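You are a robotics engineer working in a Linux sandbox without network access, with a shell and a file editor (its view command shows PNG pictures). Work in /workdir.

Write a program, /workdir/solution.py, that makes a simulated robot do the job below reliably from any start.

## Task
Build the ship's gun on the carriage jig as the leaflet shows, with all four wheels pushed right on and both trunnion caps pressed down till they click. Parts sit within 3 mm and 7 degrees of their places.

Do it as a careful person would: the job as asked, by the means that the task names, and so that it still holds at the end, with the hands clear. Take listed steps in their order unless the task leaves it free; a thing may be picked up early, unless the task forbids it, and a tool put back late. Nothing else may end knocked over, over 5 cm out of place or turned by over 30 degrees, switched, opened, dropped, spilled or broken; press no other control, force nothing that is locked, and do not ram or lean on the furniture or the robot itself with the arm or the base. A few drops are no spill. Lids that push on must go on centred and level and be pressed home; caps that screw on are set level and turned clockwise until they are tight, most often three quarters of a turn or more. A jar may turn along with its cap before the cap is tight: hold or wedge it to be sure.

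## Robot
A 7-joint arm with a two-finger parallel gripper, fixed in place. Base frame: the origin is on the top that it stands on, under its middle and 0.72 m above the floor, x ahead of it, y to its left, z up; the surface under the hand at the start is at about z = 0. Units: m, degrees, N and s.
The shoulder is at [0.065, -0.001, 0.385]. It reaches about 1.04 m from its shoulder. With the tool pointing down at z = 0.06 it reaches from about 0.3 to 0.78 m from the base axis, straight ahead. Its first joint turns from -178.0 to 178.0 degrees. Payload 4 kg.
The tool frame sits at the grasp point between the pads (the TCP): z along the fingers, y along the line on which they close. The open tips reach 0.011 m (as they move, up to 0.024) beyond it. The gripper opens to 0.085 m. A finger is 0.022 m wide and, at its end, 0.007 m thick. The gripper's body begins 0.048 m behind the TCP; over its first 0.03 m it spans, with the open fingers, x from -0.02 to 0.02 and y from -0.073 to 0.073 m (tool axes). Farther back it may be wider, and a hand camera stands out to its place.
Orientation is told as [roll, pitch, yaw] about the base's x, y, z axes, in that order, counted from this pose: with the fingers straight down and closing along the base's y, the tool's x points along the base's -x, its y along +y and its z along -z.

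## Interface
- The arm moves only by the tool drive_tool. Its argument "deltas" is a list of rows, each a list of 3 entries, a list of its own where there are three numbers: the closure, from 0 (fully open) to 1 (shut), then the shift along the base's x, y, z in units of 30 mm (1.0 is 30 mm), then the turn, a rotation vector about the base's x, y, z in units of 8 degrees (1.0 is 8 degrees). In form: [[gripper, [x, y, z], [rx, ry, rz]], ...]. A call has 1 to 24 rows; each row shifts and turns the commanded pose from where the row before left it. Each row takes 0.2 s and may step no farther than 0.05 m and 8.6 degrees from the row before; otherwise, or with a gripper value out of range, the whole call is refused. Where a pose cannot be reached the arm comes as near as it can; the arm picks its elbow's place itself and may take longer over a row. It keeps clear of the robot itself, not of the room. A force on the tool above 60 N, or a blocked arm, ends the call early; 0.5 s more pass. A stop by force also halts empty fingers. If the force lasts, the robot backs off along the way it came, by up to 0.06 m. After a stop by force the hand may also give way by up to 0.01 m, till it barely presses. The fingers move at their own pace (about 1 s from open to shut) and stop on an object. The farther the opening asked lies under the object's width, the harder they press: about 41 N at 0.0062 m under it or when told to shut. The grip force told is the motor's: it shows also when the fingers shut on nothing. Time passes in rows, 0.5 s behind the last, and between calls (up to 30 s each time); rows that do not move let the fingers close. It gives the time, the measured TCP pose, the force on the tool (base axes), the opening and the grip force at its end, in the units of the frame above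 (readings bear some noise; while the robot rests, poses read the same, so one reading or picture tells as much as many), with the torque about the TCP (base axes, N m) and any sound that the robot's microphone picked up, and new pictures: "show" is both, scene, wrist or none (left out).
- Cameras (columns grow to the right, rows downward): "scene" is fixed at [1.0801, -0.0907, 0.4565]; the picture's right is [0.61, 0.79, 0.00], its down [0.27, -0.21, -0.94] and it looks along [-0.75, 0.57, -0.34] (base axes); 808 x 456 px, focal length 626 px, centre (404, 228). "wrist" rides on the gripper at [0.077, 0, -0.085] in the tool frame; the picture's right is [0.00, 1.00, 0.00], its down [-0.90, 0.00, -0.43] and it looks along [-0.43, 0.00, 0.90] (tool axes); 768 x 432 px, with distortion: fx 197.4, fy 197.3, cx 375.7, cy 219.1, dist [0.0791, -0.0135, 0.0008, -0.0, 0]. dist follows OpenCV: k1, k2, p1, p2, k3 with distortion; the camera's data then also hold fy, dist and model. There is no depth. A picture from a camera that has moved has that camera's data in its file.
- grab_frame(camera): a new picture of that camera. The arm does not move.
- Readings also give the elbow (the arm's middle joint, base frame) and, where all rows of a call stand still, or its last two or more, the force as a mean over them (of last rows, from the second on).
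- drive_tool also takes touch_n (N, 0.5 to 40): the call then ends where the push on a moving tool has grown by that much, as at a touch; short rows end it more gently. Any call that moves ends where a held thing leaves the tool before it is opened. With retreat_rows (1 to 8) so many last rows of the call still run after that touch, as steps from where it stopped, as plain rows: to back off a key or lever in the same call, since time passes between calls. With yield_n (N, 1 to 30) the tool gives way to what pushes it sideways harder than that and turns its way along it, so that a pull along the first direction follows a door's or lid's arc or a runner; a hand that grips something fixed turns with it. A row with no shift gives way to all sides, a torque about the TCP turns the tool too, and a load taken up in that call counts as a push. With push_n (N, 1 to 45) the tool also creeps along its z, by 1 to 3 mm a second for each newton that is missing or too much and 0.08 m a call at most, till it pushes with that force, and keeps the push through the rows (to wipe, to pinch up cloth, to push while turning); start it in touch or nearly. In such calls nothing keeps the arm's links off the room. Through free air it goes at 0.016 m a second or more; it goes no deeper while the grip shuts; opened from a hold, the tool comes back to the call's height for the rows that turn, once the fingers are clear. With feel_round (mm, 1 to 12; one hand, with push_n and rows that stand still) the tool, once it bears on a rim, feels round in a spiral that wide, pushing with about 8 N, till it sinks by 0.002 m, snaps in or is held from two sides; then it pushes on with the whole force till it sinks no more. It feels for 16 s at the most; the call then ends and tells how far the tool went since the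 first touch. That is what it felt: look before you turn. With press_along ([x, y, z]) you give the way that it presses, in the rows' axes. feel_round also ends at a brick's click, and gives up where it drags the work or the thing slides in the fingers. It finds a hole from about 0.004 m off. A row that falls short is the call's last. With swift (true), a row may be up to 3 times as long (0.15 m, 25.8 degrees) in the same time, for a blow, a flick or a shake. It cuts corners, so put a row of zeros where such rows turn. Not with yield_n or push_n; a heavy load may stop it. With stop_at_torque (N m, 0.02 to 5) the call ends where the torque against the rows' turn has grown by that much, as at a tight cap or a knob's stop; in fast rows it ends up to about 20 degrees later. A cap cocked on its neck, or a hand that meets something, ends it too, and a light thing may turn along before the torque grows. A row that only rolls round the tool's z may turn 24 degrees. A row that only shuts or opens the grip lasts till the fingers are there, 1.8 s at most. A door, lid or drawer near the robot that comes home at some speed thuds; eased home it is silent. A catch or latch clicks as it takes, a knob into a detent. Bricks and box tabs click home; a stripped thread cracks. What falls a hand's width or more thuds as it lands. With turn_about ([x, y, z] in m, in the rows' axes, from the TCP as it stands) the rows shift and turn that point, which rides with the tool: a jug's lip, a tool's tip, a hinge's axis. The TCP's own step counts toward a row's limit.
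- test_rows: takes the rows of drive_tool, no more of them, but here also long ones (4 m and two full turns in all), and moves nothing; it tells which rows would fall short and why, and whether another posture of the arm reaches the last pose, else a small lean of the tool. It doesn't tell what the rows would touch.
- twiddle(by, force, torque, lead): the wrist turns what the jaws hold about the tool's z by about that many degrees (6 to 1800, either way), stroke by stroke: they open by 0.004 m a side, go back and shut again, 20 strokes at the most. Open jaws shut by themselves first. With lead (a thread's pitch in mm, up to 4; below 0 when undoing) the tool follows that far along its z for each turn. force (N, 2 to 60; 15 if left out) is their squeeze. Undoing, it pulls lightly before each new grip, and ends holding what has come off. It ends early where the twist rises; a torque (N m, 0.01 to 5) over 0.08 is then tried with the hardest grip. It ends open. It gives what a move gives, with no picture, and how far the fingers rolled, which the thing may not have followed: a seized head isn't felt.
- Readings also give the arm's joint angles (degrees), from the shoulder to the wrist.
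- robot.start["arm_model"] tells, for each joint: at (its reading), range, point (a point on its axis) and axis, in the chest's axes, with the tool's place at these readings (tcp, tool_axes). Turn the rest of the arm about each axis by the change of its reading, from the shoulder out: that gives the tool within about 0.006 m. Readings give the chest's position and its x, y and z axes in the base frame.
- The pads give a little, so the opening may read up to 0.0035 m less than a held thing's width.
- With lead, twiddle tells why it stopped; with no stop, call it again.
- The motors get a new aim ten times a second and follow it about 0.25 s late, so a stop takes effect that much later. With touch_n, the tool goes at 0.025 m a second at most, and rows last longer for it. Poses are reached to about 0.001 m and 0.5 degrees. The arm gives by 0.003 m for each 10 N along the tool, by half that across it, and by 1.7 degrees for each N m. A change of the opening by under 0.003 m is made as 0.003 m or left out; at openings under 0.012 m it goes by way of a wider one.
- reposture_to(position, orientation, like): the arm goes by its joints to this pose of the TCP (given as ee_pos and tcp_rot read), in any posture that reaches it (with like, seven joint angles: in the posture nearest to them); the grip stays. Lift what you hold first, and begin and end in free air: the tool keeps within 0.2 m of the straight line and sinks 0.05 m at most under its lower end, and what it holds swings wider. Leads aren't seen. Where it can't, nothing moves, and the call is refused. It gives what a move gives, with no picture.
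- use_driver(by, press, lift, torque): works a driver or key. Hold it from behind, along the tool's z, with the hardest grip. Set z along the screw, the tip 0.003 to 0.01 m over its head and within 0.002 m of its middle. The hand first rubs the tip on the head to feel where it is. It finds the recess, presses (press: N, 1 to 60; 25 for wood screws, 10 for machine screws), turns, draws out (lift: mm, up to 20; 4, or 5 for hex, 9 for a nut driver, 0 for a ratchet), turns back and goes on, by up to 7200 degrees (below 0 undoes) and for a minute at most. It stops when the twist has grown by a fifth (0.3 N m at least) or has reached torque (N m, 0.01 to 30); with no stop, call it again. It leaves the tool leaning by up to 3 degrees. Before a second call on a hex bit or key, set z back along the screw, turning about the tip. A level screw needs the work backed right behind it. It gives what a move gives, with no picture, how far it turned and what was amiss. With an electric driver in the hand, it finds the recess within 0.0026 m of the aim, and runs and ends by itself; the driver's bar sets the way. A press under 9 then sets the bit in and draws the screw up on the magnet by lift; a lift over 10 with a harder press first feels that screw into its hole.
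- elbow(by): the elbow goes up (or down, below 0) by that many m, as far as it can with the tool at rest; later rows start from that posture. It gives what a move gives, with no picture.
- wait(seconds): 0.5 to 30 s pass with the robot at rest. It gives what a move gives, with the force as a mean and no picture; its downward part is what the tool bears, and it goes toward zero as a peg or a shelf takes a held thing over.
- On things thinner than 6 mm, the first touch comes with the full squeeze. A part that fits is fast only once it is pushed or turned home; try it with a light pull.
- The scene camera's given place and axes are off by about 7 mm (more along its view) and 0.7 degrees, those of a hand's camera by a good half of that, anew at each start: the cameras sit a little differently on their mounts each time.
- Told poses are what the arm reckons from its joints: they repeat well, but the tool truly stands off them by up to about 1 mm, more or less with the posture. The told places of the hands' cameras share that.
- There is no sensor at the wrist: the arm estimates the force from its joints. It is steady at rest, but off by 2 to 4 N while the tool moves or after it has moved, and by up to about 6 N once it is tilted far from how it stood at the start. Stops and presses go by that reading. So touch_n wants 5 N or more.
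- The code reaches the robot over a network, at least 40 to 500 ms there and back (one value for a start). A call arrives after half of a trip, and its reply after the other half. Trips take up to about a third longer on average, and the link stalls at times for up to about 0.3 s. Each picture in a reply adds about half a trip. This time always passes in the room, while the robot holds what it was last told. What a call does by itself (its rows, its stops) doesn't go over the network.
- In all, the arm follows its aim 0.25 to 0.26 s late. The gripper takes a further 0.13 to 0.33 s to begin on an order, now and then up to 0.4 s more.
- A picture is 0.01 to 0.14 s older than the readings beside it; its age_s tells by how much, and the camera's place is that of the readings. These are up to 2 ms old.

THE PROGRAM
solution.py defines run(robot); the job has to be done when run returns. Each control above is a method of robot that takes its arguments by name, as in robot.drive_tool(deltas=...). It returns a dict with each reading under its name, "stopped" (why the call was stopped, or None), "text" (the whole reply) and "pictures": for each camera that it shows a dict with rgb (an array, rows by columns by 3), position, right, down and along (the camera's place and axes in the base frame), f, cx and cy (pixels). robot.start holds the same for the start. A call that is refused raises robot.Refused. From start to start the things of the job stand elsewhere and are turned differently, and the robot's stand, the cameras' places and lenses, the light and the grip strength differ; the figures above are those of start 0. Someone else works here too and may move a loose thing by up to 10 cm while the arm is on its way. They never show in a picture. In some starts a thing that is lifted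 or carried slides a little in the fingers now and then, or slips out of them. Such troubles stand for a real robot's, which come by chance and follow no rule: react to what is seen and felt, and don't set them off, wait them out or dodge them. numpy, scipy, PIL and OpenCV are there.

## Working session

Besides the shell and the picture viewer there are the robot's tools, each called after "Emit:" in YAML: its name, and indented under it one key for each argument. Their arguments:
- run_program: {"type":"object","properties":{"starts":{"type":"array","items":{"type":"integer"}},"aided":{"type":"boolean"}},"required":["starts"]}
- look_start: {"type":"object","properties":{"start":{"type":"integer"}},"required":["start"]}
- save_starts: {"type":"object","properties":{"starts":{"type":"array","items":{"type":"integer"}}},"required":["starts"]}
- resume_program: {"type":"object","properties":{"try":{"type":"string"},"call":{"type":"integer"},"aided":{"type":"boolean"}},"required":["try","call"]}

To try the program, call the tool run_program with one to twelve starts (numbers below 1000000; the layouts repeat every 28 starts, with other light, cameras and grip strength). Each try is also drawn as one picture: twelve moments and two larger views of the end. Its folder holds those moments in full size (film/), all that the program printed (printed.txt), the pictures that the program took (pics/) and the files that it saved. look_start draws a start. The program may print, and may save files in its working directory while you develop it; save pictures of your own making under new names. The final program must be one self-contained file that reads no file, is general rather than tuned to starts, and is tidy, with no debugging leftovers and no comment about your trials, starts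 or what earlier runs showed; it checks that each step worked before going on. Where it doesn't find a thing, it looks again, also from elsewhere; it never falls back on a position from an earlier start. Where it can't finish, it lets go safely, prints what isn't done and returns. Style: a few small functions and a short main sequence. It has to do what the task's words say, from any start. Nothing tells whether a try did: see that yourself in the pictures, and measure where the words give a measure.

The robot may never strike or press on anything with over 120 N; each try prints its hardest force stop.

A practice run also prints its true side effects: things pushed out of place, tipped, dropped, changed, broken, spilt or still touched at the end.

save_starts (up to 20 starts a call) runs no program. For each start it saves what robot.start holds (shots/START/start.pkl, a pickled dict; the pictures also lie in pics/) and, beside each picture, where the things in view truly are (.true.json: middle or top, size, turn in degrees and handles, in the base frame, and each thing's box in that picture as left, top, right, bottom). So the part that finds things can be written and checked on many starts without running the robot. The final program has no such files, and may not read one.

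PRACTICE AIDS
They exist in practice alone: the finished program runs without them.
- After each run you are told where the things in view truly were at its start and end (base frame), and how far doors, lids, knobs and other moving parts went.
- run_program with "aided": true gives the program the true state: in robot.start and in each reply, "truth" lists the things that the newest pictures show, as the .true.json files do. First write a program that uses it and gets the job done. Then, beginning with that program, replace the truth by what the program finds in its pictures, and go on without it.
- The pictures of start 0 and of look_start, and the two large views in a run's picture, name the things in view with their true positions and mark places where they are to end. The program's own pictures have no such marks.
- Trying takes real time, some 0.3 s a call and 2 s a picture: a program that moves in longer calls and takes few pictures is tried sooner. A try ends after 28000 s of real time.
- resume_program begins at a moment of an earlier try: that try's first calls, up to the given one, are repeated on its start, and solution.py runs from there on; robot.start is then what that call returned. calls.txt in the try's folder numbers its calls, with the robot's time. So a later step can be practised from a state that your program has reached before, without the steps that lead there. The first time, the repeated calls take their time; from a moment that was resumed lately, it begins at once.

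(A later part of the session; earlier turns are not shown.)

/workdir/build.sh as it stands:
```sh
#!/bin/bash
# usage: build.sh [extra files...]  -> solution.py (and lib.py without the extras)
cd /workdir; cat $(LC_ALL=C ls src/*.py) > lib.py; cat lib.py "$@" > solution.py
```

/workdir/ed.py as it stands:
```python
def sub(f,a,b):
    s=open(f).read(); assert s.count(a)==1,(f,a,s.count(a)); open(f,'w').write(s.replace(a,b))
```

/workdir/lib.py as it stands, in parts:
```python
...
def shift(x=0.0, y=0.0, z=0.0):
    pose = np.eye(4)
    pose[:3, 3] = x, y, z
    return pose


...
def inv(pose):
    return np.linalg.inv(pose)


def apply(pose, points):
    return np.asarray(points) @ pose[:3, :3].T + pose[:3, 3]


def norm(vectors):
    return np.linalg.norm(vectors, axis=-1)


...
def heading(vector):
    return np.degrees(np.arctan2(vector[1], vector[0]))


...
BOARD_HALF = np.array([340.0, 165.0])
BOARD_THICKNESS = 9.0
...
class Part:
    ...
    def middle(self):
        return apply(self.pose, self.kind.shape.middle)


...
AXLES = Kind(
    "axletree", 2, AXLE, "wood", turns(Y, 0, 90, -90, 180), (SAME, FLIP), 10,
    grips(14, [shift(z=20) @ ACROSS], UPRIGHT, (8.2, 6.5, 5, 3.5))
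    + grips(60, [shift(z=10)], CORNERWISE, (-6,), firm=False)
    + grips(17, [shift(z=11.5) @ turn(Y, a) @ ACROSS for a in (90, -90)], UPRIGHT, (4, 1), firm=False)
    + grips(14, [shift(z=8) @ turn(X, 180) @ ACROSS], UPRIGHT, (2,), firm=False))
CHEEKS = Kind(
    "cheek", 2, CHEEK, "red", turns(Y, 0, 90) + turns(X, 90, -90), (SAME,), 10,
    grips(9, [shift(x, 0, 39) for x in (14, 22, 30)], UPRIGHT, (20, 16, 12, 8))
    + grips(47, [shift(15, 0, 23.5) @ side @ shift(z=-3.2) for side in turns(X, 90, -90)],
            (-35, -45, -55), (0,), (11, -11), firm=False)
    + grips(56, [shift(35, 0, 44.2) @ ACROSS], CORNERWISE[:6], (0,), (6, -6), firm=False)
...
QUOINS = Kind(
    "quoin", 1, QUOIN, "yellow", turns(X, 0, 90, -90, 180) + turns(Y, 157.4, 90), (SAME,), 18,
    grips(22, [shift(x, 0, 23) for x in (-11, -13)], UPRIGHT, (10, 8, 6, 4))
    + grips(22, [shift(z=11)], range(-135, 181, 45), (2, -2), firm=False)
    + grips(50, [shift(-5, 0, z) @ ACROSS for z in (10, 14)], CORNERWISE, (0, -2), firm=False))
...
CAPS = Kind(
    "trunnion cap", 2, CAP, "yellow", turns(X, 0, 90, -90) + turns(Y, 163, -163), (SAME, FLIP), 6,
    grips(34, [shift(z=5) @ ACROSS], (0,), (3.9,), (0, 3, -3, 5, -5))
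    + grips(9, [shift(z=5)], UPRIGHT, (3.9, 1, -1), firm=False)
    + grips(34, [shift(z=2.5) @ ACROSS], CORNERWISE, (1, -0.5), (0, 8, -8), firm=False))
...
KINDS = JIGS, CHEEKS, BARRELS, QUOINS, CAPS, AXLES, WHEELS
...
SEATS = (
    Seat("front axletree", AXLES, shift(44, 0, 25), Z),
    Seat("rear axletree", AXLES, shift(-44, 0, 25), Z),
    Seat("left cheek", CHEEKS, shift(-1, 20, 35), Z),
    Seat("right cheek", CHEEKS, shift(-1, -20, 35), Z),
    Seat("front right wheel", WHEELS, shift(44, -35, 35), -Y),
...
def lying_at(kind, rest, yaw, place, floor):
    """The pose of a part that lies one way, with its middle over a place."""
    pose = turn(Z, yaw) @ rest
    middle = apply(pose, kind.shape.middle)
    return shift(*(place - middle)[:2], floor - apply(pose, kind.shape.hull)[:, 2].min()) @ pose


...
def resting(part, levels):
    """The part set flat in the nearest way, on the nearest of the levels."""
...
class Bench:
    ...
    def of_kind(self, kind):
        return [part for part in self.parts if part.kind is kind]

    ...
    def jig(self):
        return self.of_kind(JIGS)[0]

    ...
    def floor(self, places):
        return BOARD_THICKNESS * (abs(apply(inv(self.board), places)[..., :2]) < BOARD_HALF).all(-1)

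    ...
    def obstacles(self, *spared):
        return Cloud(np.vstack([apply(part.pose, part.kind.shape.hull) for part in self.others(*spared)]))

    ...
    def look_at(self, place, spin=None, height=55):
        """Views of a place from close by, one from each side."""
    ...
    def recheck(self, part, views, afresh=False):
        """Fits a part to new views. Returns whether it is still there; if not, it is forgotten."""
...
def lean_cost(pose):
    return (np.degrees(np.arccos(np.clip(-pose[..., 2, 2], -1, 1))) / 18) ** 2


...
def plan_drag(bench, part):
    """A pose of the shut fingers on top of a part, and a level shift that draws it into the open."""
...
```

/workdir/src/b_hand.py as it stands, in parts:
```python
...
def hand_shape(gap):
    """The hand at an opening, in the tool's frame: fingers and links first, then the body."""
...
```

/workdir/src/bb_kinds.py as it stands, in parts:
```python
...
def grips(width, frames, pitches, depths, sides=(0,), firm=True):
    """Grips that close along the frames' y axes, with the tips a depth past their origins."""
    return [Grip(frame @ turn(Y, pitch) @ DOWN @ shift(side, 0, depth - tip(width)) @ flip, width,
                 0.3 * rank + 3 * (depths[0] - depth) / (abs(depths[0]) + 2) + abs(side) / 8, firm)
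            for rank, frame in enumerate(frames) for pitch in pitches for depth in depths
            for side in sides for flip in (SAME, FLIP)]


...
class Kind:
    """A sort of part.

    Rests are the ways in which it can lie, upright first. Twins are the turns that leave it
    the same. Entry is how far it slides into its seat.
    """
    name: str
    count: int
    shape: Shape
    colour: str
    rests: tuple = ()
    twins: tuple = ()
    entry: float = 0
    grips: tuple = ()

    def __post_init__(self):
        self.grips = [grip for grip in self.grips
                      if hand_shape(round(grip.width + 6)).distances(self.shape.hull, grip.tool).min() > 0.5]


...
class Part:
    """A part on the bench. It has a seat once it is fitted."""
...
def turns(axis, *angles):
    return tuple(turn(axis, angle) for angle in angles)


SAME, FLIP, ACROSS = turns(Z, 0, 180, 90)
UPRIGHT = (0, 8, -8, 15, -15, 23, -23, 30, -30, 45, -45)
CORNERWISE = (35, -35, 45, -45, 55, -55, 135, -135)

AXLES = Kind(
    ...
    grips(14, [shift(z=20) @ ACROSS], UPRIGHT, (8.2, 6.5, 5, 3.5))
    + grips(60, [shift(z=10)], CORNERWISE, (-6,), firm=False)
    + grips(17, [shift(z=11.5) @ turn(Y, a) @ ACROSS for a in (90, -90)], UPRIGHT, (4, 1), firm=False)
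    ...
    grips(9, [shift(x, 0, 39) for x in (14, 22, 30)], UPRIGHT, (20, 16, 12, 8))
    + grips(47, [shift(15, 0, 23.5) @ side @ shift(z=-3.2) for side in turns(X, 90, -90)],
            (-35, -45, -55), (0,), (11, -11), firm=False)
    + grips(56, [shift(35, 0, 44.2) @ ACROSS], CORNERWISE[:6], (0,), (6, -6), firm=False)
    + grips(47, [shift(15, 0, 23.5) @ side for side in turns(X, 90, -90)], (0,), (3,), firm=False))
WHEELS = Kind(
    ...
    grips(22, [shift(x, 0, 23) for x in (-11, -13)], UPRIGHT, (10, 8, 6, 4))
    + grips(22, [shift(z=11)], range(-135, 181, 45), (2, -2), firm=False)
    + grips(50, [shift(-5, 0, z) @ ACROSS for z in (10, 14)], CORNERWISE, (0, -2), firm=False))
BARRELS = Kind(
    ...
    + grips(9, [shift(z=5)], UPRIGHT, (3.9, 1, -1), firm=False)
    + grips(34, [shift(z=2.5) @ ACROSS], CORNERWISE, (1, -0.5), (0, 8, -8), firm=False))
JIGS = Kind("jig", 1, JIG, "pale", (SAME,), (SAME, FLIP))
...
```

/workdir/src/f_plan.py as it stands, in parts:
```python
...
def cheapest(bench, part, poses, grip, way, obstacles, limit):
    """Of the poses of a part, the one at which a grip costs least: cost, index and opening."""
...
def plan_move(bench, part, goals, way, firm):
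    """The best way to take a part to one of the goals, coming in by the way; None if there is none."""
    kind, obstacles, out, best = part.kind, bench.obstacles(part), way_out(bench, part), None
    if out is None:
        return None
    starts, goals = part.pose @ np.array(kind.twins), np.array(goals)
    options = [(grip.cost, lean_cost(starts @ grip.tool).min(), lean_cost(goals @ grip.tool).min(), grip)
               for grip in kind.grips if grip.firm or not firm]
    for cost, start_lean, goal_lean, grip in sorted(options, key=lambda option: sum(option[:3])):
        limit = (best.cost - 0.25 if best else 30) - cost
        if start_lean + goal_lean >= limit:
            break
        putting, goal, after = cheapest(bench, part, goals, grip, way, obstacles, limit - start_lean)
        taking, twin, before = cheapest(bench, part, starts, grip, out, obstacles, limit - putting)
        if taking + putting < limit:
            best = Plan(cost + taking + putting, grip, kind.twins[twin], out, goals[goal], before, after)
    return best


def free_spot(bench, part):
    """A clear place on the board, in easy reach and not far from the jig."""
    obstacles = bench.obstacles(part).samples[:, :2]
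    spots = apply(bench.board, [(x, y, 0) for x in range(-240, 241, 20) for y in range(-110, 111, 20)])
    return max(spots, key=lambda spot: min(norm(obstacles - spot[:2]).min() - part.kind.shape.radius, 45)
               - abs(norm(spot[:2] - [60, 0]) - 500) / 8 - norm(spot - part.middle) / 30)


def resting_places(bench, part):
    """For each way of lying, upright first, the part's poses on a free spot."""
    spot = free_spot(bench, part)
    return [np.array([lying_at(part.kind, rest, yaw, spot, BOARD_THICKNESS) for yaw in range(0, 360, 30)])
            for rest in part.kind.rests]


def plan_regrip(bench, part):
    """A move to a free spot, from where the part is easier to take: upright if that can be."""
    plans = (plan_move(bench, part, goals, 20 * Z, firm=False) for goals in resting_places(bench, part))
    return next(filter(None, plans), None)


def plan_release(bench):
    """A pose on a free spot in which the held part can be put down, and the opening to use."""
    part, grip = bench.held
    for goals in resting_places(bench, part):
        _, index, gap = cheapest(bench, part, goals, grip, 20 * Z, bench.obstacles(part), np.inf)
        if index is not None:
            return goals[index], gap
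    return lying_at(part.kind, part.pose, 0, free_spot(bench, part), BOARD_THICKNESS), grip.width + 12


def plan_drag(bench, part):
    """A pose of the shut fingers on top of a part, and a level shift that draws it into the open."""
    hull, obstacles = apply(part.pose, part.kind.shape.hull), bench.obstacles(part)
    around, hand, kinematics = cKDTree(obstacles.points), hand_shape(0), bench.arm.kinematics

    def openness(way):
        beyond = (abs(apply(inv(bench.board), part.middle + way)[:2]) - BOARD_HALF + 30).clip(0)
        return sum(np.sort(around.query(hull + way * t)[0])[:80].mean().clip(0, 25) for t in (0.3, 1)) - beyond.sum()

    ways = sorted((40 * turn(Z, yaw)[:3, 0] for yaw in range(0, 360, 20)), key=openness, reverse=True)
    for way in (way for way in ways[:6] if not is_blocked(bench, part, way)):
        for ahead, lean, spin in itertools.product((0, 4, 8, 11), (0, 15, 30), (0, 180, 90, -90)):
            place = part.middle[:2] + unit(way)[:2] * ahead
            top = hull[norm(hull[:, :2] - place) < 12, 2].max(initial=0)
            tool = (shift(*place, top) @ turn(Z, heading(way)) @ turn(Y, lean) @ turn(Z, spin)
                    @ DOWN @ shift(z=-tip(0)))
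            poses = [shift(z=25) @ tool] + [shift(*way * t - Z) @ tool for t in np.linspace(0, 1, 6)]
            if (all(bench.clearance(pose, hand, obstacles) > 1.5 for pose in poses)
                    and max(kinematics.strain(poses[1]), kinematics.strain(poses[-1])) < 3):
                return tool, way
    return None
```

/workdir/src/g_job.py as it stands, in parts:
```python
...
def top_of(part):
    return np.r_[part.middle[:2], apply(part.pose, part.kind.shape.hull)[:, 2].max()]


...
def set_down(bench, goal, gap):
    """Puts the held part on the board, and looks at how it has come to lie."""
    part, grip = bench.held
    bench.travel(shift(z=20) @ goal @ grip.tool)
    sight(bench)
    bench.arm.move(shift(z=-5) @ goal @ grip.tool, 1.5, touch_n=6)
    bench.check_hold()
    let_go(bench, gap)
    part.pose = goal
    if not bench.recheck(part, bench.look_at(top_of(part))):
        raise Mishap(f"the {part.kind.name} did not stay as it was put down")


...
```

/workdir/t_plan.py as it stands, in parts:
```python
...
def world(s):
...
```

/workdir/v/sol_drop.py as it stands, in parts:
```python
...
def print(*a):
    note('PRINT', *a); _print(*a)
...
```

```bash
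cd /workdir && export OMP_NUM_THREADS=1 OPENBLAS_NUM_THREADS=1 && python3 - <<'E'
from ed import sub
sub('src/bb_kinds.py','''    + grips(47, [shift(15, 0, 23.5) @ side @ shift(z=-3.2) for side in turns(X, 90, -90)],
            (-35, -45, -55), (0,), (11, -11), firm=False)
''','')
sub('src/bb_kinds.py','''grips(47, [shift(15, 0, 23.5) @ side for side in turns(X, 90, -90)], (0,), (3,), firm=False))''','''grips(39, [shift(-6, 0, 19.5) @ side for side in turns(X, 90, -90)], (0,), (3,), firm=False))''')
s=open('src/f_plan.py').read()
a=s.index('def plan_regrip('); b=s.index('def plan_release(')
s=s[:a]+'''def plan_regrip(bench, part):
    """A move to a free spot: upright, or else to lie in such a way that it can be stood up next."""
    upright, *lying = resting_places(bench, part)

    def standing_up(pose):
        now, part.pose = part.pose, pose
        plan = plan_move(bench, part, upright, 20 * Z, firm=False)
        part.pose = now
        return plan

    def detours():
        for poses in lying:
            if plan_move(bench, part, poses, 20 * Z, firm=False):
                onward = [(standing_up(pose), pose) for pose in poses]
                for _, pose in sorted((pair for pair in onward if pair[0]), key=lambda pair: pair[0].cost):
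                    yield plan_move(bench, part, [pose], 20 * Z, firm=False)

    return standing_up(part.pose) or next(filter(None, detours()), None)


'''+s[b:]
open('src/f_plan.py','w').write(s)
E
./build.sh dbg.py; cat t_plan.py | head -40
```

```text
import sys,time,pickle,types
from lib import *
import lib
from tab import things
KD={'axletree':AXLES,'carriage cheek':CHEEKS,'carriage wheel':WHEELS,'quoin':QUOINS,'gun barrel':BARRELS,'trunnion cap':CAPS,'carriage jig':JIGS}
def world(s):
    d=pickle.load(open(f'shots/{s}/start.pkl','rb')); b=Bench(types.SimpleNamespace(start=d))
    L=things(s); ch=[t for t in L if t['name']=='carriage cheek']; y=ch[0]['yaw']
    c=np.mean([t['centre'] for t in ch],0)*1000
    b.board=shift(c[0],c[1],9)@turn(Z,y)@shift(216,-82.5); b.room=room_shape(b.board)
    b.parts=[Part(JIGS,b.board@shift(0,35))]
    for t in L:
        k=KD.get(t['name'])
        if k in(None,JIGS): continue
        R=turn(Z,t['yaw'])
        if t['tilt']==90: R=R@(turn(Y,90) if k is AXLES else turn(X,90))
        elif k is BARRELS: R=R@turn(X,t['tilt'])
        elif t['tilt']:
            opts=[R@turn(X if k is AXLES else Y,sg*t['tilt']) for sg in(1,-1)]
            C=shift(*np.array(t['centre'])*1000)
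            R=max(opts,key=lambda R:b.room.distances(apply(C@R@shift(*-k.shape.middle),k.shape.hull)).min())
        P=shift(*np.array(t['centre'])*1000)@R@shift(*-k.shape.middle); p=Part(k,P)
        b.parts.append(resting(p,(0,9,16)) if k is not BARRELS and t['tilt'] in(0,90) else p)
    return b
lib.note=lambda *a:None
def lean(P): return round(norm(lean_and_spin(P)[0]))
if __name__=='__main__':
  for s in map(int,sys.argv[1:]):
    b=world(s); jig=b.jig; o=f'{s}:'; t0=time.time()
    for seat in SEATS:
      kind=seat.kind
      for _ in range(3):
        loose=[p for p in b.of_kind(kind) if p.seat is None]
        if not loose: break
        goals=[jig.pose@seat.pose@t for t in kind.twins]
        plans=[(plan_move(b,p,goals,jig.pose[:3,:3]@seat.way*(kind.entry+18),True),p) for p in loose]
        plan,p=min(plans,key=lambda p:p[0].cost if p[0] else np.inf); tag=''
        if plan is None: plan=plan_regrip(b,p); tag='R'
        if plan is None: o+=f' {kind.name[:2]}:NONE{p.middle[:2].round()}'; p.pose=goals[0]; p.seat=seat; break
        if tag or plan.cost>4: o+=f" {tag}{kind.name[:2]}:{plan.cost:.1f}/{lean(p.pose@plan.twin@plan.grip.tool)}/{lean(plan.goal@plan.grip.tool)}"
```

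```bash
cd /workdir && export OMP_NUM_THREADS=1 OPENBLAS_NUM_THREADS=1 && cat > t_dropplan.py <<'E'
from t_plan import *
rng=np.random.default_rng(int(sys.argv[1]))
KK={k.name[:2]:k for k in KINDS}
for name in sys.argv[2:]:
  kind=KK[name]; res=collections.Counter(); t0=time.time()
  for it in range(24):
    s=int(rng.choice([0,4,13,15,18,25,22,9,1])); b=world(s); jig=b.jig
    idx=[i for i,st in enumerate(SEATS) if st.kind is kind]; n=int(rng.choice(idx))
    for st in SEATS[:n]:
        p=[p for p in b.of_kind(st.kind) if p.seat is None][0]; p.pose=jig.pose@st.pose; p.seat=st
    seat=SEATS[n]; p=[p for p in b.of_kind(kind) if p.seat is None][0]; home=p.middle.copy()
    while True:
        t=rng.random(); place=home*(1-t)+jig.middle*t+rng.normal(0,45,3); r=int(rng.integers(len(kind.rests)))
        if kind is CHEEKS: r=int(rng.choice([2,3]))
        p.pose=lying_at(kind,kind.rests[r],rng.uniform(0,360),place,b.floor(place))
        h=apply(p.pose,kind.shape.hull); loc=apply(inv(b.board),h)
        if (abs(loc[:,:2])<BOARD_HALF).all() and cKDTree(b.obstacles(p).points[:,:2]).query(h[:,:2])[0].min()>1.5: break
    where=apply(inv(b.board),p.middle)[:2].round(); o=''
    for step in range(7):
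        goals=[jig.pose@seat.pose@t for t in kind.twins]
        if plan_move(b,p,goals,jig.pose[:3,:3]@seat.way*(kind.entry+18),True): o+='F'; break
        plan=plan_regrip(b,p)
        if plan: o+='R'; p.pose=plan.goal; continue
        d=plan_drag(b,p)
        if d: o+='D'; p.pose=shift(*d[1])@p.pose; continue
        o+='x'; break
    res[o]+=1
    if o[-1]!='F': print('  ',name,s,n,r,where,o,flush=True)
  print(name,dict(res),round(time.time()-t0),flush=True)
E
(timeout 560 python3 t_dropplan.py 1 ch tr ba > v/g1.txt 2>&1 &  timeout 560 python3 t_dropplan.py 2 ax wh qu > v/g2.txt 2>&1; wait); cat v/g1.txt v/g2.txt
```

```text
   ch 4 3 2 [-114.   69.] DDDDDDD
ax {'RF': 5, 'F': 6, 'RRF': 11, 'DRRF': 1, 'DDDRRF': 1} 124
wh {'RF': 17, 'F': 6, 'RRF': 1} 70
   qu 4 8 2 [ 35. -44.] DDDDDx
   qu 25 8 4 [ 36. -92.] DDDDDDD
   qu 9 8 3 [-184.  -21.] Dx
qu {'RF': 7, 'F': 6, 'RRF': 6, 'DDDDDx': 1, 'DDDRRF': 2, 'DDDDDDD': 1, 'Dx': 1} 346
```

```bash
cd /workdir && export OMP_NUM_THREADS=1 OPENBLAS_NUM_THREADS=1 && python3 - <<'E'
from ed import sub
sub('src/f_plan.py','''        putting, goal, after = cheapest(bench, part, goals, grip, way, obstacles, limit - start_lean)
        taking, twin, before = cheapest(bench, part, starts, grip, out, obstacles, limit - putting)
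''','''        taking, twin, before = cheapest(bench, part, starts, grip, out, obstacles, limit - goal_lean)
        putting, goal, after = cheapest(bench, part, goals, grip, way, obstacles, limit - taking)
''')
sub('src/bb_kinds.py','''CORNERWISE = (35, -35, 45, -45, 55, -55, 135, -135)
''','''CORNERWISE = (35, -35, 45, -45, 55, -55)
ALL_ROUND = (*CORNERWISE, 90, -90, 135, -135, 180)
''')
sub('src/bb_kinds.py','CORNERWISE[:6]','CORNERWISE')
sub('src/bb_kinds.py','grips(60, [shift(z=10)], CORNERWISE,','grips(60, [shift(z=10)], ALL_ROUND,')
sub('src/bb_kinds.py','for z in (10, 14)], CORNERWISE,','for z in (10, 14)], ALL_ROUND,')
sub('src/bb_kinds.py','grips(34, [shift(z=2.5) @ ACROSS], CORNERWISE,','grips(34, [shift(z=2.5) @ ACROSS], ALL_ROUND,')
sub('src/f_plan.py','''    around, hand, kinematics = cKDTree(obstacles.points), hand_shape(0), bench.arm.kinematics

    def openness(way):
        beyond = (abs(apply(inv(bench.board), part.middle + way)[:2]) - BOARD_HALF + 30).clip(0)
        return sum(np.sort(around.query(hull + way * t)[0])[:80].mean().clip(0, 25) for t in (0.3, 1)) - beyond.sum()
''','''    around, hand, kinematics = cKDTree(obstacles.points), hand_shape(0), bench.arm.kinematics
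    spot = free_spot(bench, part)

    def openness(way):
        room = sum(np.sort(around.query(hull + way * t)[0])[:80].mean().clip(0, 18) for t in (0.3, 1))
        return room - 0.15 * norm(part.middle + way - spot)
''')
E
./build.sh dbg.py; sed -i 's/range(24)/range(20)/' t_dropplan.py
(timeout 570 python3 t_dropplan.py 1 ch ba > v/g1.txt 2>&1 &  timeout 570 python3 t_dropplan.py 2 qu tr > v/g2.txt 2>&1; wait); cat v/g1.txt v/g2.txt
```

```text
ch {'RRF': 8, 'RF': 5, 'DRF': 2, 'DRRF': 5} 26
ba {'RF': 2, 'F': 18} 7
   qu 4 8 3 [ 40. -51.] DDDDDDD
   qu 22 8 4 [-81. -41.] DDDDDDD
qu {'RRF': 10, 'RF': 5, 'DDDDDDD': 2, 'DRRF': 1, 'F': 2} 52
   tr 0 10 1 [230.  -7.] DDDDDDD
   tr 4 10 1 [273.  48.] DDDDx
   tr 1 10 3 [170.  12.] DDDDDDD
   tr 13 10 1 [ 1. 94.] DDDDDDD
   tr 18 10 2 [203.   9.] DDDDDDD
   tr 4 10 4 [163. -68.] DDDDDDD
   tr 18 11 3 [ -5. -47.] DDDDDDD
Traceback (most recent call last):
  File "/workdir/t_dropplan.py", line 11, in <module>
    seat=SEATS[n]; p=[p for p in b.of_kind(kind) if p.seat is None][0]; home=p.middle.copy()
                     ~~~~~~~~~~~~~~~~~~~~~~~~~~~~~~~~~~~~~~~~~~~~~~^^^
IndexError: list index out of range
```

```bash
cd /workdir && export OMP_NUM_THREADS=1 OPENBLAS_NUM_THREADS=1 && cat > t_grips.py <<'E'
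from lib import *
for kind in (CAPS,QUOINS,AXLES,CHEEKS):
    ok={}
    for gi,g in enumerate(kind.grips):
        for r,rest in enumerate(kind.rests):
            P=lying_at(kind,rest,0,np.zeros(3),0); T=P@g.tool
            low=min(apply(T,hand_shape(round(g.width+e)).points)[:,2].min() for e in (0,6))
            if low>0.95 and lean_cost(T)<11: ok.setdefault(gi,[]).append(r)
    links=collections.Counter((a,b) for v in ok.values() for a in v for b in v if a<=b)
    print(kind.name,len(kind.grips),'usable',len(ok),dict(sorted(links.items())))
E
python3 t_grips.py
```

```text
trunnion cap 208 usable 92 {(0, 0): 40, (1, 1): 26, (2, 2): 26}
quoin 296 usable 292 {(0, 0): 228, (0, 1): 16, (0, 2): 16, (0, 5): 20, (1, 1): 36, (1, 3): 8, (2, 2): 36, (2, 3): 8, (3, 3): 36, (3, 4): 10, (3, 5): 4, (4, 4): 10, (4, 5): 4, (5, 5): 28}
axletree 204 usable 172 {(0, 0): 98, (0, 1): 4, (0, 2): 4, (1, 1): 29, (1, 3): 2, (2, 2): 29, (2, 3): 2, (3, 3): 28}
cheek 292 usable 292 {(0, 0): 288, (0, 1): 24, (0, 2): 4, (0, 3): 4, (1, 1): 24, (2, 2): 6, (3, 3): 6}
```

```bash
cd /workdir && export OMP_NUM_THREADS=1 OPENBLAS_NUM_THREADS=1 && python3 - <<'E'
from ed import sub
sub('src/bb_kinds.py','''    Rests are the ways in which it can lie, upright first. Twins are the turns that leave it
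    the same. Entry is how far it slides into its seat.
''','''    Rests are the ways in which it can lie, upright first. Twins are the turns that leave it
    the same. Entry is how far it slides into its seat. Let go in one of the tilts, it falls upright.
''')
sub('src/bb_kinds.py','''    grips: tuple = ()
''','''    grips: tuple = ()
    tilts: tuple = ()
''')
sub('src/bb_kinds.py','''range(-135, 181, 45), (2, -2), firm=False)''','''(*range(-135, 181, 45), -105), (2, -2), firm=False)''')
sub('src/bb_kinds.py','''ALL_ROUND, (0, -2), firm=False))''','''ALL_ROUND, (0, -2), firm=False),
    turns(Y, 50))''')
sub('src/bb_kinds.py','''    + grips(34, [shift(z=2.5) @ ACROSS], ALL_ROUND, (1, -0.5), (0, 8, -8), firm=False))''','''    + grips(34, [shift(z=2.5) @ ACROSS], (90, -90, 75, -75, 65, -65), (3.3, 1.5), (0, 7, -7), firm=False)
    + grips(9, [shift(-11, 0, 2.5)], (-110, -163), (3,), (0, 6, -6), firm=False),
    turns(X, 30, -30) + turns(Y, 58))''')
s=open('src/f_plan.py').read()
a=s.index('def resting_places('); b=s.index('def plan_release(')
s=s[:a]+'''def resting_places(bench, part):
    """For each way of putting a part down, upright first, its poses on a free spot."""
    spot, (upright, *lying) = free_spot(bench, part), part.kind.rests
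    return [np.array([lying_at(part.kind, rest, yaw, spot, BOARD_THICKNESS) for yaw in range(0, 360, 30)])
            for rest in (upright, *part.kind.tilts, *lying)]


def plan_regrip(bench, part):
    """A move to a free spot that leaves the part nearer to upright, or else turned so that the next can."""
    places, ups = resting_places(bench, part), (part.pose @ np.array(part.kind.twins))[:, 2, :3]
    rank = np.argmax([(ups @ poses[0, 2, :3]).max().round(3) for poses in places])

    def righting(pose):
        now, part.pose = part.pose, pose
        plans = (plan_move(bench, part, goals, 20 * Z, firm=False) for goals in places[:max(rank, 1)])
        plan = next(filter(None, plans), None)
        part.pose = now
        return plan

    plan = righting(part.pose)
    if plan or rank == 0:
        return plan
    costs = np.array([plan.cost if plan else np.inf for plan in map(righting, places[rank])])
    handy = places[rank][costs < costs.min() + 2]
    return plan_move(bench, part, handy, 20 * Z, firm=False) if len(handy) else None


'''+s[b:]
open('src/f_plan.py','w').write(s)
sub('src/g_job.py','''    part.pose = goal
    if not bench.recheck(part, bench.look_at(top_of(part))):''','''    part.pose = resting(Part(part.kind, goal), [BOARD_THICKNESS]).pose
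    if not bench.recheck(part, bench.look_at(top_of(part)), afresh=True):''')
sub('t_grips.py','enumerate(kind.rests)','enumerate((kind.rests[0],*kind.tilts,*kind.rests[1:]))')
sub('t_dropplan.py',"p.pose=plan.goal; continue","p.pose=lying_at(kind,SAME,heading(plan.goal[:3,1])-90,plan.goal[:3,3],9) if any(abs(t[2]-plan.goal[2])[:3].max()<.01 for t in kind.tilts) else plan.goal; continue")
sub('t_dropplan.py',"[0,4,13,15,18,25,22,9,1]","[0,4,15,18,25,22,9,1]")
E
./build.sh dbg.py; python3 t_grips.py
(timeout 570 python3 t_dropplan.py 1 tr ch wh > v/g1.txt 2>&1 &  timeout 570 python3 t_dropplan.py 2 qu tr ax > v/g2.txt 2>&1; wait); cat v/g1.txt v/g2.txt
```

```text
trunnion cap 160 usable 99 {(0, 0): 36, (0, 3): 12, (3, 3): 36, (4, 4): 16, (5, 5): 16, (6, 6): 7}
quoin 300 usable 296 {(0, 0): 228, (0, 1): 113, (0, 2): 16, (0, 3): 16, (0, 6): 20, (1, 1): 119, (1, 6): 26, (2, 2): 36, (2, 4): 8, (3, 3): 36, (3, 4): 8, (4, 4): 36, (4, 5): 10, (4, 6): 4, (5, 5): 11, (5, 6): 5, (6, 6): 32}
axletree 204 usable 172 {(0, 0): 98, (0, 1): 4, (0, 2): 4, (1, 1): 29, (1, 3): 2, (2, 2): 29, (2, 3): 2, (3, 3): 28}
cheek 292 usable 292 {(0, 0): 288, (0, 1): 24, (0, 2): 4, (0, 3): 4, (1, 1): 24, (2, 2): 6, (3, 3): 6}
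   tr 4 10 2 [293. -14.] DDDDDDD
   tr 15 11 3 [114.  54.] x
   tr 9 10 4 [101. -36.] DDDDDDD
   tr 9 10 3 [199.  52.] DDDDDDD
   tr 9 10 3 [164.  25.] DDDDDDD
   tr 4 10 4 [241.  23.] DDDDDDD
   tr 25 10 1 [100.  72.] DDDDDDD
   tr 9 11 2 [105. -74.] DDDDDDD
   tr 15 10 2 [142.  28.] DDDx
   tr 18 11 1 [ 76. -59.] DDDDDDD
   tr 9 11 3 [106.  -9.] DDDDDDD
tr {'F': 3, 'RRF': 3, 'DDDDDDD': 9, 'RF': 1, 'x': 1, 'DRF': 2, 'DDDx': 1} 261
   ch 4 2 3 [-145.    6.] DDDx
   ch 4 2 3 [-133.   66.] DDDDDDD
ch {'RRF': 7, 'RF': 4, 'DRRF': 4, 'DDDRF': 1, 'DDDx': 1, 'DRF': 1, 'DDDDDDD': 1, 'DDRRF': 1} 60
wh {'RF': 7, 'F': 9, 'RRF': 4} 59
qu {'RRF': 8, 'RF': 7, 'RRRF': 2, 'F': 2, 'RRRRF': 1} 23
   tr 4 10 4 [88.  7.] DDDDDDD
   tr 4 11 1 [153.   7.] DDDDDDD
   tr 9 11 2 [-11. -47.] DDDDDDD
   tr 25 11 4 [133.  23.] x
   tr 15 11 2 [131.  16.] DDDDDDD
   tr 9 11 4 [205.  28.] DDDDDDD
   tr 15 11 2 [ 182. -139.] DDDDDDD
   tr 18 10 2 [ 83. -56.] DDDDDDD
   tr 9 11 1 [182.  13.] DDDDDDD
tr {'DDDDDDD': 8, 'F': 4, 'x': 1, 'RF': 2, 'RRF': 3, 'DRRF': 1, 'DDRRF': 1} 283
   ax 25 1 3 [-118.   30.] DDDDDDD
ax {'RF': 3, 'F': 7, 'RRF': 7, 'RRRRF': 1, 'DDDDDDD': 1, 'RRRF': 1} 61
```

```bash
cd /workdir; wc -l src/*.py; cat build.sh
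```

```text
  238 src/a_geom.py
  268 src/b_hand.py
  129 src/bb_kinds.py
  202 src/c_view.py
  365 src/d_fit.py
  372 src/e_bench.py
  164 src/f_plan.py
  363 src/g_job.py
 2101 total
#!/bin/bash
# usage: build.sh [extra files...]  -> solution.py (and lib.py without the extras)
cd /workdir; cat $(LC_ALL=C ls src/*.py) > lib.py; cat lib.py "$@" > solution.py
```

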